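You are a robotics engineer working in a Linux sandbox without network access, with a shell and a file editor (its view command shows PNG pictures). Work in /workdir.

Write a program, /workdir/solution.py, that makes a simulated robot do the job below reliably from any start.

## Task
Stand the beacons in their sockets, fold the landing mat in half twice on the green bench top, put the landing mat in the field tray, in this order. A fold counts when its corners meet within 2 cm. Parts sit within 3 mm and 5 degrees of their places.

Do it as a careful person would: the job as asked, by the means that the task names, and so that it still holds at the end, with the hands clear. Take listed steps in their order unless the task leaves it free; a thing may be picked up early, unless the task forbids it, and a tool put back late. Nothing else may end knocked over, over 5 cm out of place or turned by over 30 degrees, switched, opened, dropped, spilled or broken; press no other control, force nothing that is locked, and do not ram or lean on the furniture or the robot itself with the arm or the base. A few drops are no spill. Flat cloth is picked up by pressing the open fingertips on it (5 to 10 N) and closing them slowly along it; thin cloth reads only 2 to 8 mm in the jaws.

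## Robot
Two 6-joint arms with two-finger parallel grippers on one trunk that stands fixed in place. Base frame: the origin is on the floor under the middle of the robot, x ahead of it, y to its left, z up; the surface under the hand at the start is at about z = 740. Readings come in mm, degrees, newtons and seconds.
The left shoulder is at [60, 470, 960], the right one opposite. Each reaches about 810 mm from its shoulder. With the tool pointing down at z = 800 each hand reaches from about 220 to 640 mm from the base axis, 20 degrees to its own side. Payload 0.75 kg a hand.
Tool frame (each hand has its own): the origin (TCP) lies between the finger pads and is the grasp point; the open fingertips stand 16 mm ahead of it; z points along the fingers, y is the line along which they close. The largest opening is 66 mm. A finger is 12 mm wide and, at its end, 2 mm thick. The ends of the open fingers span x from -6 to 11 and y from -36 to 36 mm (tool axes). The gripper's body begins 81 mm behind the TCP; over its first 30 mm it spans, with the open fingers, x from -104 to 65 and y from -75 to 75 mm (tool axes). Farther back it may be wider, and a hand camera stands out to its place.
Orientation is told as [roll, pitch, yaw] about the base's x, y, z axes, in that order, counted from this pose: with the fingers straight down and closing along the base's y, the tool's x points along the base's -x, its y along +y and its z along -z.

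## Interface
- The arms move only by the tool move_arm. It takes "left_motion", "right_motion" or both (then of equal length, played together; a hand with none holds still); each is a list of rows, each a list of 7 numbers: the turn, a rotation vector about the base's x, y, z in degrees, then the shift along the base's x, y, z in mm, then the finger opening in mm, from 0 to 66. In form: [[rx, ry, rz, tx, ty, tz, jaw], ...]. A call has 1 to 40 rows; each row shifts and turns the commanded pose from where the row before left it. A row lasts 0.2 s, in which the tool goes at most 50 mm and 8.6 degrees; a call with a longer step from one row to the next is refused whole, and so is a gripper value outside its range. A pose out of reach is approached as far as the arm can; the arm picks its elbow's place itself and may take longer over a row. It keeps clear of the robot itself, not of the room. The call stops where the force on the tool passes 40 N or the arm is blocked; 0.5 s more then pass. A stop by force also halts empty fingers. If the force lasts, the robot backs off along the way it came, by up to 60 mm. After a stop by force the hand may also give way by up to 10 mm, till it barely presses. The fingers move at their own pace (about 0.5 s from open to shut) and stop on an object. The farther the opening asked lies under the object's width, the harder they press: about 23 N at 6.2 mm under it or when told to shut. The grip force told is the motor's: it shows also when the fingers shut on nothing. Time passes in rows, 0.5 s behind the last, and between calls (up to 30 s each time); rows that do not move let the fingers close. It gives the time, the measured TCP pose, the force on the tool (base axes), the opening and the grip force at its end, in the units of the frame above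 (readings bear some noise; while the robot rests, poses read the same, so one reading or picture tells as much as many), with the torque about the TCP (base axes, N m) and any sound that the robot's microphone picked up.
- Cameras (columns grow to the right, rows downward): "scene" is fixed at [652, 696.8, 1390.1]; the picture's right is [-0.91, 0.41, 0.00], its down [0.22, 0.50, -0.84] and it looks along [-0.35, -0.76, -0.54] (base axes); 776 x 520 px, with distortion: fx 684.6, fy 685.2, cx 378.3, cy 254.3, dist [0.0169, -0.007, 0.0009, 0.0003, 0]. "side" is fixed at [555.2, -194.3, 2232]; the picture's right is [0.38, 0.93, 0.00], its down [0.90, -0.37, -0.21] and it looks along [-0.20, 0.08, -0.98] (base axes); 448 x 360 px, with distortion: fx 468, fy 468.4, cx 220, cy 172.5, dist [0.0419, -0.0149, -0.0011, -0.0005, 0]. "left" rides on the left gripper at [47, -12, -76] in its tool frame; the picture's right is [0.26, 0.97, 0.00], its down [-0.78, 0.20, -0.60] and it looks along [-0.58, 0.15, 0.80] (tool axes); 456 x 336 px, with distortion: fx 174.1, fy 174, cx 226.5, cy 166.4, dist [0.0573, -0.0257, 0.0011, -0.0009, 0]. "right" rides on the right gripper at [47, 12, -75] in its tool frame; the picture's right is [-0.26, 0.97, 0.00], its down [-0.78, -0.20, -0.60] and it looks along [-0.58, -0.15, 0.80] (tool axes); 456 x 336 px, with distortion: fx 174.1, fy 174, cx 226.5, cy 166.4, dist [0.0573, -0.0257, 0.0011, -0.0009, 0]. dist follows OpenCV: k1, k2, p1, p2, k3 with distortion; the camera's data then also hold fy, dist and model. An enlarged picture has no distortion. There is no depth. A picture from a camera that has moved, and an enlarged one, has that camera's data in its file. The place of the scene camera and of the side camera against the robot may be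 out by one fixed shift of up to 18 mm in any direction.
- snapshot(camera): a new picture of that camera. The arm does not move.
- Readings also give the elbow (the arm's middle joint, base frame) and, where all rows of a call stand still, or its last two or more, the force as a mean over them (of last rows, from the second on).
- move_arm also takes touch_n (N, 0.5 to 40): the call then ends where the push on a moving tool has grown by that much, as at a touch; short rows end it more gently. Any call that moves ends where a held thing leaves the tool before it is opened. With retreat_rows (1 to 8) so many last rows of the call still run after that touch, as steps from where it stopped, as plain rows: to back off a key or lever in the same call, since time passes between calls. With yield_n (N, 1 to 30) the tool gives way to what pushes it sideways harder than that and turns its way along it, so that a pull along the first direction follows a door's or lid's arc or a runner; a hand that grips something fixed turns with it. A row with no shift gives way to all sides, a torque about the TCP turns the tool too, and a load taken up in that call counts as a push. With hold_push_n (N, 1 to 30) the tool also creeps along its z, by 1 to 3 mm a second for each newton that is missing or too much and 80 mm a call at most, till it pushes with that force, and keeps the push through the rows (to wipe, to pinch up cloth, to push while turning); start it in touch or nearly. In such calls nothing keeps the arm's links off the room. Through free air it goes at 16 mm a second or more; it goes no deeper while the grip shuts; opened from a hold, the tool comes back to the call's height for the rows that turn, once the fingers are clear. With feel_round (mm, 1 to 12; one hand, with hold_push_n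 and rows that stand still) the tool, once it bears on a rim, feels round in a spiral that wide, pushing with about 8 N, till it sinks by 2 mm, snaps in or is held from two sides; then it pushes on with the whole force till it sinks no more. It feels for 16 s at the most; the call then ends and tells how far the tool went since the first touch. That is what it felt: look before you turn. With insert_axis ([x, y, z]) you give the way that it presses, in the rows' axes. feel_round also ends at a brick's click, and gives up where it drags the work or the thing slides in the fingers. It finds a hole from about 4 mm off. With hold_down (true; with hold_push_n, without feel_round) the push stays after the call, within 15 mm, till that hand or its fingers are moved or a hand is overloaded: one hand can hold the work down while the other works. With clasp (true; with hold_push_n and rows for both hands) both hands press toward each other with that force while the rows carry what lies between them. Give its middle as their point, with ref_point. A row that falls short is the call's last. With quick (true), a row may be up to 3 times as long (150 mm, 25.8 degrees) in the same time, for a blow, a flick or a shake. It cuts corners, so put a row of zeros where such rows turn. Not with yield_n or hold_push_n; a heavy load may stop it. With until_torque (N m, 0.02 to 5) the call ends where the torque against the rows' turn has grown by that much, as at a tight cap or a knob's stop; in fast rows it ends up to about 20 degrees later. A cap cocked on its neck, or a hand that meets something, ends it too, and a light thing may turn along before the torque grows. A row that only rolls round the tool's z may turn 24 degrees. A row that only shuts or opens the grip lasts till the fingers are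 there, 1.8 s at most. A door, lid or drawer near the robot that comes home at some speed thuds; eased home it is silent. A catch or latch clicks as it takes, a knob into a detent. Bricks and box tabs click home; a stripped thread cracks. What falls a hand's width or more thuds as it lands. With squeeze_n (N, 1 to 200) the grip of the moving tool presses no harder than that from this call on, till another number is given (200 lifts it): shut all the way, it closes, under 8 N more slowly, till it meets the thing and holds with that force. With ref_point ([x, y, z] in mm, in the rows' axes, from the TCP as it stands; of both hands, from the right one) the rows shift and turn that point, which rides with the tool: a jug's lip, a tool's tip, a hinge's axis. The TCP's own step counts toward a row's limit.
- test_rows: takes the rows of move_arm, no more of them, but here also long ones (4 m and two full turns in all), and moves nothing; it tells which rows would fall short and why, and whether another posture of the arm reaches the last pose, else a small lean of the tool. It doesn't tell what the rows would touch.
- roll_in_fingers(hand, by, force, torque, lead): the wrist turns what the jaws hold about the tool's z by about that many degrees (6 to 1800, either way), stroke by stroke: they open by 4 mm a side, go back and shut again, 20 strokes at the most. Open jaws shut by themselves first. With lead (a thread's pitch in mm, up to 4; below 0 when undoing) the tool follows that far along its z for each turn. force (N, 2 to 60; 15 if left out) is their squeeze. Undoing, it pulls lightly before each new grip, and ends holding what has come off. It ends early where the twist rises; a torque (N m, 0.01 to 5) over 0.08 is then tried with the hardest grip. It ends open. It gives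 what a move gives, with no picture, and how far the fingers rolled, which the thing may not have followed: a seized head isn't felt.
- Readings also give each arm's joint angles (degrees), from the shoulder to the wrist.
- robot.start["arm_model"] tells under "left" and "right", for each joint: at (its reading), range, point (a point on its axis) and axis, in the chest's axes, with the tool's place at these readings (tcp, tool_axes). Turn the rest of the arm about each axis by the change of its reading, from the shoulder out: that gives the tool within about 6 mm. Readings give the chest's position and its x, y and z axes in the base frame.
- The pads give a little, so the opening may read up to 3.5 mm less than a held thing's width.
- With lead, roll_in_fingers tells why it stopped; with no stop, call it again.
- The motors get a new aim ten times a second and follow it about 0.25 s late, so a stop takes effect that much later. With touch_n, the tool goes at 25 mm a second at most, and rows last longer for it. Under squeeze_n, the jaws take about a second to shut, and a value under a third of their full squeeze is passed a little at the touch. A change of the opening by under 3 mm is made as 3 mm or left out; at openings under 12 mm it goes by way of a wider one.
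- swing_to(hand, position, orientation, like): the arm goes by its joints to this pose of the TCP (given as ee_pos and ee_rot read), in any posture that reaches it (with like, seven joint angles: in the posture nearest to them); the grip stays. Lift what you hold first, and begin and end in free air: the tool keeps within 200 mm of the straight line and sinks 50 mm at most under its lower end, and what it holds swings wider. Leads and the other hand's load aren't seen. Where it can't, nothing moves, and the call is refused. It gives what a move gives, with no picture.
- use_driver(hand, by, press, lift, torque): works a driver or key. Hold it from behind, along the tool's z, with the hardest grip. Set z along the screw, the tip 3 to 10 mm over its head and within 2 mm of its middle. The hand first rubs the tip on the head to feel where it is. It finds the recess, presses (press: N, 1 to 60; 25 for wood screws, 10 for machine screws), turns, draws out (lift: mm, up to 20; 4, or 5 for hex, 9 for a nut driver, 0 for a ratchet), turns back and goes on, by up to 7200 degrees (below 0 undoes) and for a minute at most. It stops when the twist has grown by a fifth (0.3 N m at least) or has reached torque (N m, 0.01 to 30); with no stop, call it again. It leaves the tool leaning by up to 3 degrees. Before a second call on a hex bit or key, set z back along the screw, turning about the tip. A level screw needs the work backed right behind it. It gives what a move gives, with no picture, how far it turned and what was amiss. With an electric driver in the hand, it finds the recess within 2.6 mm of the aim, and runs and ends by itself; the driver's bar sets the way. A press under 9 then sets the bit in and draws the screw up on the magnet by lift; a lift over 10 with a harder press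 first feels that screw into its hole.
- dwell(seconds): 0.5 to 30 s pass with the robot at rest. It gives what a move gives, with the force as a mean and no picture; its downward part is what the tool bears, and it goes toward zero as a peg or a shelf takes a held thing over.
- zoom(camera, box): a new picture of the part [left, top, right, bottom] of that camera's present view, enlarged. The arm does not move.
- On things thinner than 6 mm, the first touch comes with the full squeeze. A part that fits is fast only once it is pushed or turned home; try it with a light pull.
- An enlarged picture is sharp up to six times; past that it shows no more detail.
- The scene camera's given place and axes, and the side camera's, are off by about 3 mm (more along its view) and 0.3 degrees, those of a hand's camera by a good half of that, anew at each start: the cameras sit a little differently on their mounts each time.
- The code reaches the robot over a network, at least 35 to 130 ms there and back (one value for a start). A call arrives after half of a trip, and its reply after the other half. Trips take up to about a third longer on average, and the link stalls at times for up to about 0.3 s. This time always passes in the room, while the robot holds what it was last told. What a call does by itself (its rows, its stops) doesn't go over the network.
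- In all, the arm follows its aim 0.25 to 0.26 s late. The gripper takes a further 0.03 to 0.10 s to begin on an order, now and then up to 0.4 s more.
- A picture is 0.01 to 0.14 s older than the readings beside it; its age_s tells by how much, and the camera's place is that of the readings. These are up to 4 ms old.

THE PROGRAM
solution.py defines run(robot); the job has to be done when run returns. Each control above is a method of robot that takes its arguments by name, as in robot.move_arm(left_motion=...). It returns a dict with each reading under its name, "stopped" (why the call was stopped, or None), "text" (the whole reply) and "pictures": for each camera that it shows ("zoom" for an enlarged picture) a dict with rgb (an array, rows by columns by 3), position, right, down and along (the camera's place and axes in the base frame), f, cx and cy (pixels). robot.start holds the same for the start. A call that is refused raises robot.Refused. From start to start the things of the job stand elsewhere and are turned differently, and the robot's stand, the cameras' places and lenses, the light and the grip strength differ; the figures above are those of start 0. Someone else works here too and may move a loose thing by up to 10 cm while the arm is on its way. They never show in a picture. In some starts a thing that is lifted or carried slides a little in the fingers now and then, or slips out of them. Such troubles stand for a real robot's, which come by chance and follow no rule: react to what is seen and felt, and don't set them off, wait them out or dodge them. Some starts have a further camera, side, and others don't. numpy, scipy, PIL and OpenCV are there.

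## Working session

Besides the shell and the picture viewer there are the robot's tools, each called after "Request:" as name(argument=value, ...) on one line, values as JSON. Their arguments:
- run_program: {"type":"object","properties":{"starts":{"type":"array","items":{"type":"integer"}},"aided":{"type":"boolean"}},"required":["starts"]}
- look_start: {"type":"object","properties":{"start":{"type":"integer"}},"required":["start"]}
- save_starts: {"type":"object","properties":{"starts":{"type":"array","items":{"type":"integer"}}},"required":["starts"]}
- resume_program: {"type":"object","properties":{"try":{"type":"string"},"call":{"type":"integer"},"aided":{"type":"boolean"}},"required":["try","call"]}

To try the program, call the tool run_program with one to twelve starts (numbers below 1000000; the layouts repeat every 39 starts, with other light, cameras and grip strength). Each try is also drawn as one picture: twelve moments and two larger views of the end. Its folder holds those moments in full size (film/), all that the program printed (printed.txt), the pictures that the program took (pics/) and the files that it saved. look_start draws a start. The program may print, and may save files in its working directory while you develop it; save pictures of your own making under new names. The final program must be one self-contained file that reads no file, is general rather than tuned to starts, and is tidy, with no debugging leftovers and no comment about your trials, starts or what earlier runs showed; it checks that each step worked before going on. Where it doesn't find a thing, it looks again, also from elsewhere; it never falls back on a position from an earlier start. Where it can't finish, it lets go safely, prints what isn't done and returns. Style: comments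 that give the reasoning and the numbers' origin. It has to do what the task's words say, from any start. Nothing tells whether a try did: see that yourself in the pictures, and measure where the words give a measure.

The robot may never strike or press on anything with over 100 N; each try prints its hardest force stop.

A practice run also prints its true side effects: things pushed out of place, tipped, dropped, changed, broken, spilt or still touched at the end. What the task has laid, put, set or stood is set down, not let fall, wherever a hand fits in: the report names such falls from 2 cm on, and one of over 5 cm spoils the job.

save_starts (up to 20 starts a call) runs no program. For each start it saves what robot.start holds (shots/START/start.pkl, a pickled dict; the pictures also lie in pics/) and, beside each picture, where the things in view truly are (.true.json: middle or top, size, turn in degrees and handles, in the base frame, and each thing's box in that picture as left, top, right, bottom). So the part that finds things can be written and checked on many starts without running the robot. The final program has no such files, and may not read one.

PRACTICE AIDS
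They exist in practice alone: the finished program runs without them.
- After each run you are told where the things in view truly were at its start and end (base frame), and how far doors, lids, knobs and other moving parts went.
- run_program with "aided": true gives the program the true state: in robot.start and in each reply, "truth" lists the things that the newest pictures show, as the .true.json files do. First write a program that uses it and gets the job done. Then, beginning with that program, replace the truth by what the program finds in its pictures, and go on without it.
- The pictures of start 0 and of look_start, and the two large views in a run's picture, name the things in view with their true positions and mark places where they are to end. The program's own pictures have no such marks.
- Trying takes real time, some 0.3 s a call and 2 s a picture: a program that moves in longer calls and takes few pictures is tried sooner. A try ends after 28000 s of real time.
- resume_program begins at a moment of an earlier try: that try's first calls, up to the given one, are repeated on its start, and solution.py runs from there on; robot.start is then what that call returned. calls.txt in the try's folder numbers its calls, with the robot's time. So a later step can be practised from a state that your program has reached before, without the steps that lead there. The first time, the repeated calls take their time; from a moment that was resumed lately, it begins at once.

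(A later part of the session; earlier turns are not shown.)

```bash
cd /workdir && cat src/50_pinch.py src/60_fold.py
```

```text
# ---------------------------------------------------------------- taking hold of cloth

PINCH_JAWS = 46.0      # narrower pinches only push the cloth together; wider ones crease more of it
OUTSIDE = 4.0          # the outer finger stands on the bench, this far off the edge
INSET = 13.0           # from a corner along its edge: the whole 12 mm finger stays on the cloth
CLOTH = 0.3            # held cloth reads 0.6 mm or more, empty jaws read 0
PUSH = 8.0             # the task's 5 to 10 N
INNER_BEARS = 0.17     # N m: the push on a fingertip 23 mm off the middle gives 0.2 and more


class Hold(NamedTuple):
    """A pinch across an edge of the cloth, `inset` from a corner's tip (0: no corner is near).
    The hand looks along the edge, and comes down with its outer finger lower by `tilt`."""
    tip: np.ndarray
    along: np.ndarray
    inward: np.ndarray
    inset: float = INSET
    lean: float = 0.0
    jaws: float = PINCH_JAWS
    tilt: float = 3.5
    floor: float = BENCH
    on_edge: bool = True
    outside: float = OUTSIDE

    @property
    def edge(self):
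        return self.tip + self.inset * self.along

    @property
    def bite(self):
        """The length of cloth that the pinch takes up."""
        return self.jaws - self.outside

    @property
    def axis(self):
        """Turning about this lowers the inner finger."""
        return at_height(left_of(self.inward), 0)

    def pose(self, height=0.0, more_tilt=0.0):
        middle = self.edge + self.on_edge * (self.jaws / 2 - self.outside) * self.inward
        R = turn(-(self.tilt + more_tilt) * self.axis) @ tool_axes(heading_of(self.along), self.lean)
        return tips_at(at_height(middle, self.floor + height), R)

    def within_reach(self, side):
        """The same pinch with the least lean that lets the arm get there."""
        return min((self._replace(lean=lean) for lean in range(-40, 46, 5)),
                   key=lambda hold: abs(hold.lean) + 20 * max(0, 18 - reach_to_spare(side, hold.pose())))


def corner_near(view, guess, outward, radius):
    """The point of the mat's outline near `guess` that lies farthest `outward`; None if the
    picture doesn't show one with bench round it."""
    plan = Plan([view], guess - 150, guess + 150)
    outline = Mat(plan).outline
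    if outline is None or not (norm(outline - guess) < radius).any():
        return None
    near = outline[norm(outline - guess) < radius]
    tip = near[(near @ outward).argmax()].astype(float)
    save_plan('corner', plan, [outline], [guess, tip]); say('  corner d%d' % DEV['n'], rnd(tip), 'was', rnd(guess))  #DEV
    seen = plan.at(morph(plan.known, cv2.MORPH_ERODE, 3), [tip])[0] > 0.5
    return tip if seen and norm(tip - guess) < radius - 3 else None


def edge_near(view, hold):
    """The hold, shifted so that its outer finger just misses the outermost layer."""
    plan = Plan([view], hold.edge - 110, hold.edge + 110)
    outline = Mat(plan).outline
    if outline is None or not hold.on_edge:
        return hold
    save_plan('edge', plan, [outline], [hold.edge])  #DEV
    across, along = (outline - hold.edge) @ hold.inward, (outline - hold.edge) @ hold.along
    near = (np.abs(along) < 9) & (np.abs(across) < 25) & (plan.at(morph(plan.known, cv2.MORPH_ERODE, 3), outline) > 0.5)
    if near.sum() < 8:
        return hold
    say('  edge d%d off %.1f' % (DEV['n'], np.percentile(across[near], 20)))  #DEV
    return hold._replace(tip=hold.tip + np.percentile(across[near], 20) * hold.inward)


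class Pincher:
    """Pinches edges of the mat with one hand or with both at once."""

    def __init__(self, rig, room):
        self.rig, self.room = rig, room

    def pinch(self, holds, level=True):
        rig = self.rig
        holds = self.come_down(holds)
        self.level(holds) if level else self.press(holds, 3.0)
        if DEV.get('down'): brief(rig, 'DOWN', list(holds)[-1])  #DEV
        rig.play({side: [(np.zeros(3), np.zeros(3), jaw) for jaw in (*(hold.jaws - np.arange(4, 25, 4)), 0, 0)]
                  for side, hold in holds.items()}, hold_push_n=PUSH if level else 3.0, insert_axis=DOWN)
        if DEV.get('down'): brief(rig, 'SHUT %.1f' % rig.opening(list(holds)[-1]), list(holds)[-1])  #DEV
        self.room.forget_mat()
        return holds

    def take(self, holds, level=True):
        """Pinch and ease off the bench. Returns the holds, with the insets as they came out."""
        rig, taken = self.rig, {}
        for attempt in range(3):
            wanted = self.pinch({side: hold for side, hold in holds.items() if side not in taken}, level or attempt > 0)
            insets = {side: (rig.tips(side)[:2] - hold.tip) @ hold.along for side, hold in wanted.items()}
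            weak = [side for side in wanted if rig.readings[side + "_finger_force"] < 12]
            if weak:      # the gripper stopped at the first touch
                rig.play({side: [(np.zeros(3), np.zeros(3), jaw) for jaw in (3.5, 0.0)] for side in weak})
            rig.rise(wanted, 20, 12.0)
            say('PINCH', [(s, rig.opening(s), rig.readings[s + '_finger_force'], rnd(insets[s]), rnd(rig.tips(s))) for s in wanted])  #DEV
            taken.update({side: hold._replace(inset=insets[side]) for side, hold in wanted.items()
                          if rig.opening(side) > CLOTH})
            if len(taken) == len(holds):
                return taken
            holds = {**holds, **wanted}
        raise Trouble("the mat could not be pinched")

    def come_down(self, holds):
        """Close in on the edges by the hands' own pictures. The hands only sink and untilt, since
        the joints' friction shifts a hand whenever it reverses."""
        rig, room = self.rig, self.room
        rig.rise(holds, 70)
        rig.go({side: hold.pose(80, 2) for side, hold in holds.items()}, step=48.0,
               jaws={side: hold.jaws for side, hold in holds.items()}, squeeze_n=20)
        for side, hold in holds.items():
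            view = rig.hand_view(side, room.marks)[0]
            tip = corner_near(view, hold.tip, -np.sign(hold.inset) * hold.along - hold.inward, 60) if hold.inset else None
            holds[side] = edge_near(view, hold) if tip is None else hold._replace(tip=tip)
        rig.go({side: hold.pose(45, 2) for side, hold in holds.items()})
        holds = {side: edge_near(rig.hand_view(side, room.marks)[0], hold) for side, hold in holds.items()}
        for height, tilt in ((28, 1.5), (20, 1.0), (15, 0.5), (12, 0.0)):
            rig.go({side: hold.pose(height, tilt) for side, hold in holds.items()})
        return holds

    def press(self, sides, push=PUSH):
        """The soft arm needs some 25 mm of creep to cross the gap and build up the push."""
        rig = self.rig
        for _ in range(3):
            if not rig.hold_still(sides, 13, hold_push_n=push, hold_down=True, insert_axis=DOWN):
                break

    def level(self, holds):
        """A pinch needs both fingertips down, which takes the closing line level within a degree;
        the readings don't tell it that well. So each hand lands on its outer finger and rolls
        until the torque shows that the inner one bears."""
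        rig = self.rig
        self.press(holds)
        rolls, rolled = dict.fromkeys(holds, 0.7), dict.fromkeys(holds, 0)
        for _ in range(18):
            rig.play({side: [(rolls[side] * hold.axis, np.zeros(3), hold.jaws)] + [(np.zeros(3), np.zeros(3), hold.jaws)] * 2
                      for side, hold in holds.items()}, hold_push_n=PUSH, hold_down=True, insert_axis=DOWN)
            for side, hold in holds.items():
                bears = np.array(rig.readings[side + "_torque"]) @ hold.axis < -INNER_BEARS
                DEV.setdefault('T' + side, []).append((rnd(np.degrees(np.arcsin(rig.pose(side).R[:, 2] @ at_height(hold.inward, 0))), 1), rnd(100 * np.array(rig.readings[side + "_torque"]) @ hold.axis)))  #DEV
                if rolls[side] < 0:
                    rolls[side] = 0.7
                elif rolls[side] and bears:      # at the very first step it may have borne all along
                    rolls[side] = 0.0 if rolled[side] else -3.5
                rolled[side] += 1
            if not any(rolls.values()):
                break
        for side in holds:      # the touch also tells the hand's true height
            say('  LEVEL', side, 'z', rnd(rig.tips(side)[2] - BENCH, 1), 'off', rnd((rig.tips(side)[:2] - holds[side].edge) @ holds[side].inward - holds[side].on_edge * (holds[side].jaws / 2 - holds[side].outside), 1), DEV.pop('T' + side))  #DEV
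            rig.error[side] = rig.error[side].shifted((holds[side].floor - rig.tips(side)[2]) * UP)


# ---------------------------------------------------------------- steps 2 and 3: the mat

OUTWARD = {"left": 1, "right": -1}
MIDLINE = 72.0         # y of the first fold: both hands can then reach the strip's right end


class Folding:
    """Spreads the mat, folds it twice and takes it to the tray. The mat lies rumpled, with a
    corner turned over, so it is first hung up by its near edge and laid down flat."""

    def __init__(self, rig, room):
        self.rig, self.room = rig, room
        self.pincher = Pincher(rig, room)

    def look(self, *region):
        self.rig.park()
        mat = self.room.look_at_mat(*region)
        if mat.outline is None:
            raise Trouble("the mat was not found")
        return mat

    def move(self, poses, **options):
        """Carry the mat through a list of poses of both hands."""
        self.rig.follow({side: [pose[side] for pose in poses] for side in poses[0]}, **options)
        self.check(poses[0])

    def check(self, sides):
        if any(self.rig.opening(side) < CLOTH for side in sides):
            raise Trouble("the mat slipped out of the fingers")

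    # ---- spreading

    @staticmethod
    def near_holds(mat):
        corners = sorted(sorted(mat.corners(), key=lambda c: c.tip[0])[:2], key=lambda c: -c.tip[1])
        return {side: Hold(c.tip, way(heading_of(c.inward) - 45 * OUTWARD[side]),
                           way(heading_of(c.inward) + 45 * OUTWARD[side]), DEV['inset'], jaws=DEV['jaws1']).within_reach(side)
                for side, c in zip(SIDES, corners)}

    def draw_clear(self, mat, holds, lack):
        """Draw the mat away from the robot's stand by a fingertip on its far side; pushing it
        would crease it."""
        rig = self.rig
        far = sorted(sorted(mat.corners(), key=lambda c: c.tip[0])[2:], key=lambda c: -c.tip[1])
        point = far[0].tip + 85 * unit(far[1].tip - far[0].tip) + 26 * unit(holds["left"].tip - far[0].tip)
        pull = unit(sum(max(lack[side], 0) * unit(point - holds[side].tip) for side in SIDES))
        pull = at_height(pull * (max(lack.values()) + 22) / pull[0], 0)
        point = at_height(point, BENCH + 1)
        pose = tips_at(point, reaching("left", point + pull, tool_axes(heading_of(point - SHOULDER["left"]))).R)
        rig.go({"left": pose.shifted(100 * UP)}, step=48.0, jaws={"left": 14})
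        rig.hand_view("left", self.room.marks)
        for height in (45, 16):
            rig.go({"left": pose.shifted(height * UP)})
        rig.hold_still(["left"], 10, hold_push_n=4, insert_axis=DOWN)
        rig.go({"left": rig.pose("left").shifted(pull)}, step=10.0, hold_push_n=4, insert_axis=DOWN)
        rig.rise(["left"], 80, 30.0)
        say('PREDRAG', rnd(list(lack.values())), rnd(point), rnd(pull))  #DEV

    def take_near_edge(self):
        for _ in range(4):
            mat = self.look()
            holds = self.near_holds(mat)
            lack = {side: 9 - stand_clearance(hold.pose()) for side, hold in holds.items()}
            if max(lack.values()) < 0:
                return self.pincher.take(holds)
            self.draw_clear(mat, holds, lack)
        raise Trouble("the mat lies too close to the robot")

    def spread(self, span):
        """Hang the mat up, far out, and draw it toward the robot so that it lands edge first."""
        def both(x, height, slack=0.0):
            return {side: reaching(side, np.array([x, MIDLINE + out * (span - slack) / 2, BENCH + height]),
                                   tool_axes(-90 * out)) for side, out in OUTWARD.items()}

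        self.move([{side: self.rig.pose(side).shifted([30, 0, 130]) for side in SIDES}], step=30.0)
        self.move([both(420, 300, 20), both(490, 375, 10), both(575, 365)], step=30.0)
        self.rig.hold_still(SIDES, 5)
        self.move([both(472, 285), both(270, 150), both(208, 140)], step=25.0)
        dev_state(self.rig, 'LAID', (350, -160), (560, 340))  #DEV

    # ---- folding

    def fold_over(self, targets, length, over):
        """Lay the held edge on the far one, along an arc about the crease that is to form.
        `targets` are the far corners, each with its way out, for the hands that look for them;
        `over(back, height)` gives both poses that far short of the targets."""
        rig = self.rig

        def arc(angle):
            forward, height = (length / 2 - 14) * way(angle)
            return length / 2 - forward, height

        for points, reach in (((arc(100), arc(80)), 80), ((arc(50),), 45), (((36, 58),), 22)):
            self.move([over(*point) for point in points], step=22.0)
            for side, (guess, outward) in targets.items():
                tip = corner_near(rig.hand_view(side)[0], guess, outward, reach)
                targets[side] = guess if tip is None else tip, outward
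                say('AIM', side, tip is not None, rnd(targets[side][0]), 'nearest true', rnd(min(own()[:, :2] - targets[side][0], key=norm)))  #DEV
        self.move([over(DEV["flop"] + 4, 30)], step=18.0)
        self.move([over(DEV['flop'], 14)])
        rig.settle(over(DEV['flop'], DEV['low']), within=2.5, degrees=2, tries=2)
        self.check(SIDES)
        dev_state(rig, 'BEFORE', hands=list(targets)); say('  aim', rnd([t[0] for t in targets.values()]))  #DEV
        rig.set_jaws(dict.fromkeys(SIDES, 10))
        if DEV['wipe']:
            ahead = over(DEV['flop'] - DEV['wipe'], DEV['low'])
            rig.go(ahead, step=9.0)
            dev_state(rig, 'WIPED')  #DEV
        rig.rise(SIDES, 90, 20.0)

    def fold_once(self):
        holds = self.take_near_edge()
        insets = {side: hold.inset + 1 for side, hold in holds.items()}
        span = MAT + 2 - sum(insets.values())
        self.spread(span - 3)
        targets = {side: (np.array([420.0, MIDLINE + 172 * out]), np.array([1.0, out])) for side, out in OUTWARD.items()}

        def over(back, height):
            edge = targets["left"][0] - targets["right"][0]
            along, extra = unit(edge), max(0.0, norm(edge) - sum(insets.values()) - span) / 2
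            return {side: reaching(side, at_height(targets[side][0] - out * (insets[side] + extra) * along
                                                   + back * left_of(along), BENCH + height),
                                   tool_axes(heading_of(-out * along))) for side, out in OUTWARD.items()}

        self.fold_over(targets, MAT - holds["left"].bite, over)

    def end_holds(self, strip):
        """The strip is only 155 mm wide. The right hand stands on its open corner; the left leans
        in from the robot's side to the crease, as far as it takes to clear the right."""
        corners = sorted((c.tip for c in strip.corners()), key=lambda p: p[1])
        (crease, pair), far_end = sorted(corners[:2], key=lambda p: p[0]), corners[2:]
        lengthwise = unit(sum(far_end) - crease - pair)
        across = -left_of(lengthwise)

        def holds(left, right):
            return {"left": Hold(crease + 15 * across, across, lengthwise, 0.0, left, DEV['jaws2'], outside=3.0),
                    "right": Hold(pair, across, lengthwise, -15.0, right, DEV['jaws2'], outside=3.0)}

        def margin(holds):
            poses = {side: hold.pose() for side, hold in holds.items()}
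            return min(gap_between(*poses.values()) - 10, stand_clearance(poses["left"]),
                       *(reach_to_spare(*item) + 5 for item in poses.items()), 16)

        holds = max((holds(left, right) for right in range(0, -21, -4) for left in range(16, 43, 2)), key=margin)
        say('F2 holds', rnd([h.edge for h in holds.values()]), [h.lean for h in holds.values()], 'gap', rnd(gap_between(holds["left"].pose(), holds["right"].pose())), 'spare', rnd([reach_to_spare(s, holds[s].pose()) for s in SIDES]), 'stand', rnd(stand_clearance(holds['left'].pose())))  #DEV
        return holds

    def fold_again(self, strip):
        """The right hand cannot reach the strip's left end, so the strip is first drawn to the right."""
        rig = self.rig
        holds = self.end_holds(strip)
        rig.go({side: hold.pose(130).shifted([0, 110 * OUTWARD[side], 0]) for side, hold in holds.items()}, step=48.0)
        DEV['down'] = True  #DEV
        holds = self.pincher.take(holds)
        DEV['down'] = False; brief(rig, 'EASED', 'right')  #DEV
        hold, grip = holds["right"], rig.tips("right")[:2]
        offsets = {"left": 0.985 * (rig.tips("left")[:2] - grip), "right": 0.0}

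        def both(point, height):
            return {side: reaching(side, at_height(point + offsets[side], BENCH + height),
                                   tool_axes(heading_of(hold.along), holds[side].lean), sideways=True) for side in SIDES}

        drawn = grip - (grip[1] + 168) * hold.inward
        self.move([both((grip + drawn) / 2, 60), both(drawn, 120)], step=20.0)
        dev_state(rig, 'DRAWN', hands=['right'])  #DEV
        targets = {"right": (drawn + 215 * hold.inward - hold.inset * hold.along, hold.inward + hold.along)}
        self.fold_over(targets, MAT - 8 - hold.bite,
                       lambda back, height: both(targets["right"][0] + hold.inset * hold.along - back * hold.inward, height))

    def squeeze(self, tip, inward, by, floor=BENCH, sides=SIDES):
        """With the outer finger on a corner that stands out, close the fingers by `by`."""
        rig, jaws = self.rig, float(np.clip(by + 12, 46, 62))
        options = [(side, Hold(tip + jaws / 2 * inward, sense * left_of(inward), inward, 0.0, jaws=jaws, floor=floor, on_edge=False).within_reach(side))
                   for side in sides for sense in (1, -1) if sense * left_of(inward) @ unit(tip - SHOULDER[side][:2]) > -0.3]
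        side, hold = min(options, key=lambda o: abs(o[1].lean) + 20 * max(0, 18 - reach_to_spare(o[0], o[1].pose())))
        self.pincher.level(self.pincher.come_down({side: hold}))
        brief(rig, 'DOWN %s %s %.0f' % (side, rnd(inward, 2), jaws), side)  #DEV
        rest = max(jaws - by, 12.0)
        rig.play({side: [(np.zeros(3), np.zeros(3), jaw) for jaw in (*np.arange(jaws - 4, rest + 2, -4), rest, rest, rest)]},
                 hold_push_n=PUSH, insert_axis=DOWN)
        brief(rig, 'SHUT %.0f' % rig.opening(side), side)  #DEV
        rig.rise([side], 70, 20.0)
        self.room.forget_mat()

    # ---- into the tray

    def stow(self, packet, outward):
        """Taken by its last crease, the packet trails with its layers in place."""
        rig, room = self.rig, self.room
        corners = sorted((c.tip for c in packet.corners()), key=lambda p: p @ outward)
        near, far = sorted(corners[:2], key=lambda p: -p @ left_of(outward))
        along = way(heading_of(outward) - 90 + np.clip(wrap(heading_of(far - near) - heading_of(outward) + 90), -25, 25))
        inward = left_of(along)
        depth = (np.mean(corners[2:], 0) - (near + far) / 2) @ inward
        room.look_at_tray()
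        self.pincher.take({"right": Hold((near + far) / 2, along, inward, 0.0, jaws=DEV['sjaws'], tilt=0.0, outside=6.0).within_reach("right")}, level=False)
        tray = room.tray

        def at(left, height):
            return {"right": tips_at(at_height(tray.middle + left * left_of(tray.ahead), BENCH + height), tool_axes(heading_of(tray.ahead)))}

        end = -(depth / 2 + 5)
        dev_state(rig, 'SPINE')  #DEV
        rig.rise(["right"], 25)
        if DEV['over'] > 50: self.move([at(235, 30), at(160, 58), at(0, 58), at(end + 15, 38)], step=15.0)
        else: self.move([at(200, 20), at(150, 44), at(90, 44), at(40, 26), at(end + 15, 22)], step=15.0)
        rig.settle(at(end, 16), within=3, degrees=2)
        rig.set_jaws({"right": 20})
        rig.rise(["right"], 90, 20.0)
```

```bash
cd /workdir && cat dev/e22.py src/05_dev.py
```

```text
STARTS = [1, 17, 3, 6, 7, 20, 11, 14, 16, 19, 24, 33]
def run(robot):
    try: job(robot)
    except Trouble as t: say('GAVE UP', t); print('GAVE UP', t)
def job(robot):
    n = STARTS.index(which(robot)); DEV['quiet'] = True
    DEV['jaws1'] = 54.0; DEV['inset'] = (13.0, 9.0)[n // 6]; DEV['sjaws'] = 32.0; DEV['over'] = (58, 44)[n // 2 % 2]
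    DEV['low'], DEV['flop'], DEV['wipe'] = ((9, 12, 36), (4, 18, 48))[n % 2]
    DEV['jaws2'] = (66.0, 56.0)[n // 3 % 2]
    second = ((11, 14, 40), (6, 22, 54), (9, 3, 0))[n % 3]
    say('VAR inset', DEV['inset'], 'low', DEV['low'], 'jaws2', DEV['jaws2'], 'second', second, 'over', DEV['over'])
    rig = Rig(robot); room = Room(rig); room.survey(); set_frame(room, room.look_at_mat())
    Beacons(rig, room).run(); say('BEACONS done', rig.readings['clock'])
    f = Folding(rig, room)
    f.fold_once()
    strip = f.look((200, -200), (600, 320)); t = own(); dev_state(rig, 'F1', (270, -140), (490, 250))
    say('FOLD1 err', rnd(t[0] - t[3]), rnd(t[1] - t[2]), 'open', opened())
    DEV['low'], DEV['flop'], DEV['wipe'] = second
    f.fold_again(strip)
    def look(tag, low=(200, -260), high=(560, 200)):
        packet = f.look(low, high); c = packet.outline.mean(0); dev_state(rig, tag, c - 110, c + 110); report(tag + '='); return packet
    packet = look('F2')
    if spread(own()) > 80: raise Trouble('fold 2')
    f.stow(packet, way(90)); c = room.tray.middle; look('IN', c - 140, c + 140)
import pickle, os, time, re
DEV = dict(calls=0, n=0, truth=None, quiet=False)
def rnd(v, k=0):
    import numpy as np
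    v = np.round(np.asarray(v, float), k)
    return (v.astype(int) if k == 0 else v).tolist()
def say(*a):
    with open('log.txt', 'a') as f: print(*a, file=f)
def log_move(rig, rows, options):
    r = rig.readings; out = []
    for h in rows:
        P = rig.pose(h); e = Rotation.from_matrix(P.R @ FINGERS_DOWN).as_euler('xyz', degrees=True)
        out.append(('%s %s %s F%s o%.1f g%.0f' % (h[0], rnd(P.p, 1), rnd(e, 1), rnd(r[h + '_force']), r[h + '_opening'], r[h + '_finger_force'])).replace(', ', ','))
    DEV['calls'] += 1
    n = len(next(iter(rows.values())))
    if r['clock'] - DEV.get('clock', 0) < 0.2 * n + 0.3 or 'short' in r['text'] or 'left the' in r['text']: say('  TEXT', n, 'rows:', ' / '.join(l for l in r['text'].splitlines() if not re.match(r'(left_|right_|chest|clock)', l))[:400])
    DEV['clock'] = r['clock']
    say(' %d t=%.0f' % (DEV['calls'], r['clock']), ' | '.join(out), ' '.join(k for k in options if k != 'insert_axis'), (r['stopped'] or '')[:110], r.get('sound') or '')
def log_truth(reply):
    DEV['calls'] += 1
    t = reply.get('truth')
    if t:
        t = t['things'] if isinstance(t, dict) else t
        DEV['truth'] = t
        for m in t:
            if m['name'] == 'landing mat' and m['own_corners'] != DEV.get('mat'):
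                DEV['mat'] = m['own_corners']; say('  TRUE mat', rnd(m['own_corners']), 'top', m['top_z'], 'open', m['lies_open'])
def log_fit(rig, side, view, marks, fit):
    say(('  fit d%d %s %s %s sd%s %d/%d' % (DEV['n'] + 1, side, rnd(fit.turn, 1), rnd(fit.shift), rnd(fit.spread[:3], 1) + rnd(fit.spread[3:]), fit.met.sum(), fit.in_sight.sum())).replace(', ', ','))
    im = view.rgb.copy(); uv = marks_in_picture(view, marks)[1]
    for (u, v), ok in zip(uv[fit.in_sight], fit.met[fit.in_sight]): cv2.circle(im, (int(round(u)), int(round(v))), 1, (0, 0, 255) if ok else (255, 0, 255), -1)
    save('fit_' + side, im)
def save(name, im):
    DEV['n'] += 1
    cv2.imwrite('d%03d_%s.png' % (DEV['n'], name), np.clip(im, 0, 255).astype(np.uint8)[..., ::-1])
def save_plan(name, plan, lines=(), dots=()):
    im = np.clip(plan.rgb, 0, 255).astype(np.uint8)
    for l in lines: cv2.polylines(im, [np.round(np.asarray(l) - plan.low).astype(np.int32)], False, (0, 255, 255), 1)
    for d in dots: cv2.circle(im, tuple(int(x) for x in np.round(np.asarray(d)[:2] - plan.low)), 3, (255, 0, 255), -1)
    save(name, im.transpose(1, 0, 2)[::-1, ::-1])
def log_dome(view, foot, uv, offset):
    if norm(foot - view.eye) > 400: return
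    say('  dome d%d' % (DEV['n'] + 1), rnd(foot, 1), 'n', len(offset), 'rms %.2f' % np.sqrt(np.mean(offset**2)))
    if DEV['quiet']: return
    im = cv2.resize(view.rgb, None, fx=2, fy=2, interpolation=cv2.INTER_CUBIC)
    cv2.polylines(im, [np.round(silhouette(view, foot + BEACON) * 2 + 0.5).astype(np.int32)], True, (0, 255, 255), 1)
    for u, v in uv: cv2.circle(im, (int(round(2 * u + .5)), int(round(2 * v + .5))), 1, (0, 0, 255), -1)
    save('dome', im)
def own():
    """True corners in the program's frame."""
    t = np.array(DEV['mat'], float); (y0, d0), (y1, d1) = DEV['frame']
    t[:, :2] += d0 + np.outer((t[:, 1] - y0) / (y1 - y0), d1 - d0); t[:, 2] -= 740
    return t
def set_frame(room, mat):
    ty = min((-445, -495, -545), key=lambda y: abs(y - room.tray.origin[1])); c0 = np.array(DEV['mat'][0][:2])
    seen = min((c.tip for c in mat.corners()), key=lambda p: np.linalg.norm(p - c0)); d0 = room.tray.origin - [273, ty]
    DEV['frame'] = (ty, d0), (c0[1], (seen - c0 + d0) / 2 if np.linalg.norm(seen - c0 - d0) < 14 else d0); say('frame', rnd(d0), rnd(seen - c0))
def keep(tag, rig, views, **extra):
    DEV['k'] = DEV.get('k', 0) + 1
    d = dict(views=[{k: v for k, v in w.__dict__.items() if k not in ('smooth', 'masks', 'levels')} for w in views], own=own() if 'frame' in DEV and 'mat' in DEV else None,
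             tips={s: rig.tips(s) for s in SIDES}, R={s: rig.pose(s).R for s in SIDES}, **extra)
    pickle.dump(d, open('k%02d_%s.pkl' % (DEV['k'], tag), 'wb'))
def spread(t): return max(np.linalg.norm(p - q) for p in t for q in t)
def opened(): return [m for m in DEV['truth'] if m['name'] == 'landing mat'][0]['lies_open']
def dev_state(rig, tag, low=None, high=None, hands=()):
    views = [rig.fixed_view(n, box(low, high)) for n in rig.fixed] if low is not None else []
    views += [rig.hand_view(s)[0] for s in hands]
    if not views: views = [rig.fixed_view(next(iter(rig.fixed)))]
    keep(tag, rig, views); t = own()
    say(tag, rnd(t), 'tips', rnd([rig.tips(s) - [0, 0, 740] for s in SIDES]), 'far %d' % norm(t[2] - t[3]), 'open', opened())
def report(tag):
    t = own(); say(tag, rnd(t - [*t[:, :2].mean(0), 0]), 'at', rnd(t[:, :2].mean(0)), 'spread', rnd(spread(t)), 'flat', rnd(spread(t[:, :2])), 'open', opened())
LAY = {0: [235, 317], 1: [301, 219], 2: [263, 219], 3: [249, 216], 4: [242, 228], 5: [283, 242], 6: [208, 274], 7: [300, 297], 8: [257, 231], 9: [269, 239], 10: [345, 335], 11: [281, 293], 12: [201, 255], 13: [211, 231], 14: [307, 235], 15: [272, 247], 16: [251, 296], 17: [324, 262], 18: [315, 384], 19: [282, 221], 20: [311, 267], 21: [257, 369], 22: [222, 349], 23: [212, 223], 24: [341, 282], 25: [266, 253], 26: [334, 302], 27: [250, 227], 28: [202, 240], 29: [334, 375], 30: [252, 274], 31: [259, 214], 32: [218, 221], 33: [268, 329], 34: [344, 340], 35: [261, 271], 36: [222, 293], 37: [350, 337], 38: [238, 198]}
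def which(robot):
    t = robot.start['truth']; t = t['things'] if isinstance(t, dict) else t
    c = np.array([m for m in t if m['name'] == 'landing mat'][0]['own_corners'])[0, :2]
    return min(LAY, key=lambda k: norm(c - LAY[k]))
def brief(rig, tag, side):
    rig.hand_view(side); t = own(); say('  ' + tag, rnd(t - [*rig.tips(side)[:2], 0]), 'tips', rnd(rig.tips(side) - [0, 0, 740]), 'spread', rnd(spread(t)))
```

```bash
cd /workdir && cat src/10_geometry.py src/30_rig.py src/35_room.py
```

```text
import copy
import itertools
import re
from functools import cached_property
from typing import NamedTuple

import cv2
import numpy as np
from scipy.spatial.transform import Rotation

# Lengths are in mm, angles in degrees, forces in N; places are in the base frame.
BENCH = 740.0            # height of the bench top, from the task
TIP = 16.0               # the fingertips stand this far ahead of the TCP
WIDE = 66.0              # largest opening
UPPER_ARM, FOREARM, WRIST = 305.8, 300.0, 199.7   # link lengths, from the arm model
SHOULDER = {"left": np.array([60.0, 470.0, 960.0]), "right": np.array([60.0, -470.0, 960.0])}
STAND_FRONT, STAND_TOP = 173.0, 846.0             # the robot's own stand, triangulated in pictures
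FINGERS_DOWN = np.diag([-1.0, 1.0, -1.0])         # tool axes at roll = pitch = yaw = 0
UP = np.array([0.0, 0.0, 1.0])


class Pose(NamedTuple):
    """Place of a TCP and the tool's axes (as columns)."""
    p: np.ndarray
    R: np.ndarray

    def shifted(self, by):
        return Pose(self.p + by, self.R)


def unit(v):
    v = np.asarray(v, float)
    return v / max(np.linalg.norm(v), 1e-9)


def norm(v):
    return np.linalg.norm(v, axis=-1)


def at_height(xy, z):
    return np.array([xy[0], xy[1], z], float)


def way(angle):
    """Level unit vector (x, y) of a heading."""
    return np.array([np.cos(np.radians(angle)), np.sin(np.radians(angle))])


def heading_of(v):
    return float(np.degrees(np.arctan2(v[1], v[0])))


def wrap(angle):
    return (angle + 180.0) % 360.0 - 180.0


def left_of(v):
    """The (x, y) vector or vectors turned a quarter turn to the left."""
    return np.stack([-v[..., 1], v[..., 0]], -1)


def turn(vector):
    return Rotation.from_rotvec(vector, degrees=True).as_matrix()


def turn_vector(R):
    return Rotation.from_matrix(R).as_rotvec(degrees=True)


def tool_axes(heading, lean=0.0):
    """Fingers down, the hand camera looking toward `heading`, the fingertips leaning that way by
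    `lean`. The lean is about the closing line, so both fingertips stay at one height."""
    return Rotation.from_euler("yz", [-lean, heading], degrees=True).as_matrix() @ FINGERS_DOWN


def tips_at(point, R):
    """The pose that has the middle between the fingertips at `point`."""
    return Pose(np.asarray(point, float) - TIP * R[:, 2], R)


def reach_to_spare(side, pose):
    """How much farther out the wrist could go. Joint 2 ends with the upper arm 9 degrees above
    level, which shortens the reach for wrists below that line."""
    d = pose.p - WRIST * pose.R[:, 2] - SHOULDER[side]
    out = np.hypot(d[0], d[1])
    if d[2] > out * np.tan(np.radians(9.0)):
        return UPPER_ARM + FOREARM - np.hypot(out, d[2])
    elbow = UPPER_ARM * way(9.0)
    if out < elbow[0]:
        return FOREARM
    return FOREARM - np.hypot(out - elbow[0], d[2] - elbow[1])


def reaching(side, point, R, sideways=False):
    """The pose with the fingertips at `point` and the axes R, tipped away from the shoulder (or
    only along y) by as little as brings it well within reach."""
    axis = at_height(-left_of(unit((point - SHOULDER[side])[:2] * [not sideways, 1])), 0)
    poses = [tips_at(point, turn(tilt * axis) @ R) for tilt in range(0, 57, 4)]
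    return next((pose for pose in poses if reach_to_spare(side, pose) > 20), poses[-1])


# The hand's bulk as boxes in tool axes: finger rail, hand camera, the housing opposite it, wrist.
HAND_BOXES = np.array([[(-35, -76, -125), (30, 76, -81)], [(30, -32, -100), (66, 32, -60)],
                       [(-104, -28, -150), (-35, 28, -81)], [(-40, -45, -230), (40, 45, -125)]], float)
HAND = np.array([corner for low, high in HAND_BOXES for corner in itertools.product(*zip(low, high))])


def stand_clearance(pose):
    corners = pose.p + HAND @ pose.R.T
    return np.maximum(corners[:, 0] - STAND_FRONT, corners[:, 2] - STAND_TOP).min()


def gap_between(a, b):
    """The gap between two hands, from a grid of points in each to the boxes of the other."""
    grid = np.array(list(itertools.product(np.linspace(0, 1, 6), repeat=3)))
    body = np.vstack([low + (high - low) * grid for low, high in HAND_BOXES])

    def one_way(a, b):
        points = ((a.p + body @ a.R.T - b.p) @ b.R)[:, None]
        return norm(points - np.clip(points, HAND_BOXES[:, 0], HAND_BOXES[:, 1])).min()
    return min(one_way(a, b), one_way(b, a))


def elbow_of(side, pose):
    """The elbow's place (elbow up) for a pose."""
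    d = pose.p - WRIST * pose.R[:, 2] - SHOULDER[side]
    out, far = np.hypot(d[0], d[1]), min(norm(d), UPPER_ARM + FOREARM - 1)
    rise = np.arctan2(d[2], out) + np.arccos((UPPER_ARM**2 + far**2 - FOREARM**2) / (2 * UPPER_ARM * far))
    return SHOULDER[side] + UPPER_ARM * at_height(np.cos(rise) * d[:2] / out, np.sin(rise))


def arm_balls(side, pose):
    """Balls (x, y, z, radius) that cover an arm, to tell what it hides from a camera."""
    wrist, elbow = pose.p - WRIST * pose.R[:, 2], elbow_of(side, pose)
    balls = [(*(a + (b - a) * t), 55.0)
             for a, b in ((SHOULDER[side] - 110 * UP, SHOULDER[side]), (SHOULDER[side], elbow), (elbow, wrist))
             for t in np.linspace(0, 1, 8)]
    hand = [(0, 0, -170, 55), (0, 0, -120, 55), (0, 50, -100, 50), (0, -50, -100, 50), (-75, 0, -120, 55),
            (45, 0, -85, 32), (0, 35, -50, 42), (0, -35, -50, 42), (0, 25, -5, 30), (0, -25, -5, 30)]
    return np.array(balls + [(*(pose.p + pose.R @ ball[:3]), ball[3]) for ball in hand])


def hidden(eye, points, balls):
    """Which points an eye cannot see for the balls or for the robot's stand."""
    d = points - eye
    far = norm(d)
    d = d / far[:, None]
    out = np.zeros(len(points), bool)
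    for *middle, radius in balls:
        to = np.array(middle) - eye
        along = d @ to
        out |= (along > 0) & (along < far + radius) & (to @ to - along**2 < radius**2)
    if eye[2] > STAND_TOP:
        crossing = eye[0] + d[:, 0] * (STAND_TOP - eye[2]) / np.minimum(d[:, 2], -1e-6)
        out |= crossing < STAND_FRONT + 4
    return out


# ---------------------------------------------------------------- the robot

SIDES = ("left", "right")
LOST = "the held thing left the tool"      # two reasons for which the robot ends a call
SHORT = "out of reach"


class Trouble(Exception):
    """A step did not work; the text says which."""


class Rig:
    """The arms and cameras. Poses given to it and taken from it are true poses in the frame of
    the main fixed camera; it keeps, for each hand, how far the readings lie from those."""

    def __init__(self, robot):
        self.robot = robot
        self.readings = robot.start
        pictures = robot.start["pictures"]
        if "scene" not in pictures: pictures = {n: robot.snapshot(camera=n)["pictures"][n] for n in ("side", "scene")}  #DEV
        if "clock" not in robot.start: self.readings = robot.dwell(seconds=0.5)  #DEV
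        self.fixed = {name: View(pictures[name]) for name in ("side", "scene") if name in pictures}
        self.fixed_fits = {}
        self.jaw = dict.fromkeys(SIDES, WIDE)
        self.error = {side: Pose(np.zeros(3), np.eye(3)) for side in SIDES}
        self.located = dict.fromkeys(SIDES, False)

    def read_pose(self, side):
        R = Rotation.from_euler("xyz", self.readings[side + "_ee_rot"], degrees=True).as_matrix() @ FINGERS_DOWN
        return Pose(np.array(self.readings[side + "_ee_pos"], float), R)

    def pose(self, side):
        read, error = self.read_pose(side), self.error[side]
        return Pose(read.p + error.p, error.R @ read.R)

    def tips(self, side):
        pose = self.pose(side)
        return pose.p + TIP * pose.R[:, 2]

    def opening(self, side):
        return self.readings[side + "_opening"]

    def play(self, rows, **options):
        """One call of move_arm with rows of (turn, shift, jaw) for each hand; returns why it ended early."""
        motions = {side + "_motion": [[*map(float, w), *map(float, d), float(jaw)] for w, d, jaw in some]
                   for side, some in rows.items()}
        self.readings = self.robot.move_arm(**motions, **options)
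        for side, some in rows.items():
            self.jaw[side] = some[-1][2]
        log_move(self, rows, options)  #DEV
        return self.readings["stopped"] or next((why for why in (LOST, SHORT) if why in self.readings["text"]), None)

    def follow(self, paths, step=40.0, jaws=None, **options):
        """Move the hands together through lists of poses, `step` mm a row at the most. Rows are
        reckoned from the measured pose, so the joints' lag does not pile up. A pose out of reach
        ends the robot's call; the path then goes on with the next one."""
        last = {side: self.pose(side) for side in paths}
        rows, legs_done = {side: [] for side in paths}, []
        jaws = {**self.jaw, **(jaws or {})}
        for number, goals in enumerate(zip(*paths.values()), 1):
            legs = {side: (turn_vector(goal.R @ last[side].R.T), goal.p - last[side].p)
                    for side, goal in zip(paths, goals)}
            count = int(max(max(norm(w) / 8.0, norm(d) / step) for w, d in legs.values())) + 1
            for side, (w, d) in legs.items():
                rows[side] += [(w / count, d / count, jaws[side])] * count
            legs_done += [number] * count
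            last = dict(zip(paths, goals))
        for first in range(0, len(legs_done), 40):
            why = self.play({side: some[first:first + 40] for side, some in rows.items()}, **options)
            if why == SHORT:
                row = re.search(r"row (\d+)", self.readings["text"])
                done = legs_done[min(first + (int(row.group(1)) if row else 40), len(legs_done)) - 1]
                return self.follow({side: path[done:] for side, path in paths.items()}, step, jaws, **options)
            if why:
                return why
        return None

    def go(self, goals, **options):
        return self.follow({side: [goal] for side, goal in goals.items()}, **options)

    def settle(self, goals, within=1.5, degrees=0.5, tries=3):
        """Joint friction leaves the tool short of its aim; repeating the rest closes in on it."""
        for _ in range(tries):
            off = {side: goal for side, goal in goals.items()
                   if norm(goal.p - self.pose(side).p) > within
                   or norm(turn_vector(goal.R @ self.pose(side).R.T)) > degrees}
            if not off or self.go(off):
                break

    def set_jaws(self, jaws, **options):
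        return self.play({side: [(np.zeros(3), np.zeros(3), jaw)] for side, jaw in jaws.items()}, **options)

    def hold_still(self, sides, rows, **options):
        return self.play({side: [(np.zeros(3), np.zeros(3), self.jaw[side])] * rows for side in sides}, **options)

    def rise(self, sides, height, step=25.0):
        """Straight up until the fingertips are that high over the bench. After a press the command
        lies up to 30 mm under the tool, and a call ends when something comes off the fingers, so
        one move may not get there."""
        goals = {side: self.pose(side).shifted((BENCH + height - self.tips(side)[2]) * UP) for side in sides}
        for _ in range(4):
            low = {side: goal for side, goal in goals.items() if self.pose(side).p[2] < goal.p[2] - 3 - height / 8}
            if not low:
                break
            self.go(low, step=step)

    def lift(self, sides, by, step=25.0):
        self.rise(sides, min(self.tips(side)[2] for side in sides) - BENCH + by, step)

    def park(self, sides=SIDES):
        """Straight up, then out beside the shoulders, where the arms hide nothing on the bench."""
        for _ in range(3):
            paths = {}
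            for side in sides:
                now, out = self.pose(side), np.sign(SHOULDER[side][1])
                goal = Pose(np.array([235.0, 625.0 * out, 1050.0]), tool_axes(0))
                if norm(goal.p - now.p) > 40:
                    up = now.shifted(UP * max(0.0, 900.0 - now.p[2]))
                    via = Pose(np.array([340.0, 420.0 * out, 1030.0]), goal.R) if now.p[1] * out < 420 else goal
                    paths[side] = [up, via, goal]
            if paths:
                self.follow(paths, step=48.0)

    def balls(self, sides=SIDES):
        return np.vstack([arm_balls(side, self.pose(side)) for side in sides])

    def fixed_view(self, name, around=None):
        """A new picture from a fixed camera, enlarged on the points `around` if given."""
        if around is None:
            reply = self.robot.snapshot(camera=name)
            view = View(reply["pictures"][name], name)
        else:
            whole = self.fixed[name]
            uv = np.clip(whole.project(around), 0, whole.size)
            half = np.clip((np.ptp(uv, axis=0) / whole.size).max(), 1 / 6, 1) * whole.size / 2
            middle = np.clip((uv.min(0) + uv.max(0)) / 2, half, whole.size - half)
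            reply = self.robot.zoom(camera=name, box=[int(x) for x in (*(middle - half), *(middle + half))])
            view = View(reply["pictures"]["zoom"], name)
        log_truth(reply)  #DEV
        if name in self.fixed_fits:
            fit = self.fixed_fits[name]
            view.correct(turn(fit.turn), fit.shift, view.eye)
        view.blind = arm_shadow(view, self.balls())
        return view

    def hand_view(self, side, marks=None, load=None):
        """A new picture from a hand's camera, and the fit that places it among the marks. A good
        fit renews the hand's error: readings are off by up to 6 degrees and, with the fixed
        camera's own shift, 20 mm; from pose to pose that changes by about 1.5 degrees and 4 mm."""
        reply = self.robot.snapshot(camera=side)
        view = View(reply["pictures"][side], side)
        log_truth(reply)  #DEV
        read, error = self.read_pose(side), self.error[side]
        shadow = finger_shadow(view, read, self.opening(side))
        view.correct(error.R, error.p, read.p)
        view.blind = shadow | arm_shadow(view, self.balls([s for s in SIDES if s != side]))
        if marks is None:
            return view, None
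        if load is not None:
            view.blind |= shadow_of(view, load)
        pivot, doubt = read.p + error.p, (1.5, 4.0) if self.located[side] else (4.0, 10.0)
        fit = locate(view, marks, pivot, doubt)
        if fit.met.sum() < 0.6 * fit.in_sight.sum():     # perhaps caught on the wrong edges
            others = [locate(view, marks, pivot, doubt, first=first) for first in doubt[0] * np.r_[np.eye(3), -np.eye(3)]]
            fit = max([fit] + others, key=lambda f: f.met.sum())
        good = fit.met.sum() >= max(20, 0.3 * fit.in_sight.sum())
        if good:
            view.correct(turn(fit.turn), fit.shift, pivot)
            self.error[side] = Pose(error.p + fit.shift, turn(fit.turn) @ error.R)
            self.located[side] = True
        log_fit(self, side + ('' if good else '_BAD'), view, marks, fit)  #DEV
        return view, fit if good else None


# ---------------------------------------------------------------- what lies where

def box(low, high, z=BENCH):
    return np.array([(x, y, z) for x in (low[0], high[0]) for y in (low[1], high[1])], float)


class Room:
    """What the cameras last showed of the bench, the tray, the beacons and the mat."""

    def __init__(self, rig):
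        self.rig = rig
        self.main = next(iter(rig.fixed))
        self.bench = self.cloth = np.zeros((0, 7))
        self.tray, self.beacons = None, []

    @property
    def marks(self):
        return np.vstack([self.bench, self.cloth] + ([self.tray.marks()] if self.tray else []))

    def forget_mat(self):
        """Once the mat has been touched, its old edges would mislead the hands' cameras."""
        self.cloth = self.cloth[:0]

    def survey(self):
        rig = self.rig
        rig.park()
        whole = rig.fixed_view(self.main)
        self.bench = bench_marks(whole)
        self.cloth = edge_marks(whole, ORANGE, 9.0)
        for name in rig.fixed:
            if name != self.main:
                other = rig.fixed_view(name)
                rig.fixed_fits[name] = locate(other, self.marks, other.eye, (0.5, 15.0), (20, 12, 8, 5, 4))
                other.correct(turn(rig.fixed_fits[name].turn), rig.fixed_fits[name].shift, other.eye)  #DEV
                log_fit(rig, name, other, self.marks, rig.fixed_fits[name])  #DEV
        self.look_at_tray()

    def views_of(self, low, high, marks):
        """Pictures of a part of the bench, one after another for as long as more are asked for:
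        from the fixed cameras, then from the right hand held high over it."""
        for name in self.rig.fixed:
            yield self.rig.fixed_view(name, box(low, high))
        for y in (-480.0, -250.0):
            self.rig.go({"right": Pose(np.array([340.0, y, 1040.0]), tool_axes(0, -15))}, step=48.0)
            yield self.rig.hand_view("right", marks)[0]

    def look_at_tray(self):
        low, high = (150, -800), (600, -150)
        for view in self.views_of(low, high, np.vstack([self.bench, self.cloth])):
            tray = find_tray(view, low, high)
            if tray and view.name in self.rig.fixed:
                view = self.rig.fixed_view(view.name, box(tray.middle - 200, tray.middle + 160))
            tray = tray and fit_tray(view, tray)
            if tray:
                self.tray = tray
                say('tray', view.name, rnd(tray.origin, 1), rnd(heading_of(tray.ahead), 1))  #DEV
                return
        raise Trouble("the field tray was not found")

    def look_at_beacons(self):
        self.beacons = []
        for view in self.views_of((170, -800), (800, 100), self.marks):
            for foot in find_domes(view):
                if all(norm(foot - other) > 30 for other in self.beacons):
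                    fitted = fit_dome(view, foot + 4 * UP * self.tray.covers(foot), 0.5)
                    self.beacons.append(foot if fitted is None else fitted)
            if len(self.beacons) >= 3:
                break
        say('beacons', rnd(self.beacons))  #DEV

    def free_spot(self, near):
        """The place on bare bench, 55 mm from everything, that is nearest to `near`."""
        low, high = near - 200, near + 200
        plan = Plan([self.rig.fixed_view(name, box(low, high)) for name in self.rig.fixed], low, high)
        spots = np.argwhere(morph(plan.masks[GREEN] | ~plan.known, cv2.MORPH_ERODE, 55))[:, ::-1] + plan.low
        spots = spots[(spots[:, 0] > 280) & ~self.tray.covers(spots, 55)]
        return at_height(spots[norm(spots - near).argmin()] if len(spots) else near, BENCH)

    def look_at_mat(self, low=(150, -250), high=(800, 600)):
        views = [self.rig.fixed_view(name, box(low, high)) for name in self.rig.fixed]
        self.cloth = edge_marks(views[0], ORANGE, 9.0)
        mat = Mat(Plan(views, low, high))
        if mat.outline is not None: save_plan('mat', mat.plan, [mat.outline], [c.tip for c in mat.corners()]); say('mat', rnd([c.tip for c in mat.corners()]), 'area %.2f' % (mat.area / MAT**2), mat.whole)  #DEV
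        return mat
```

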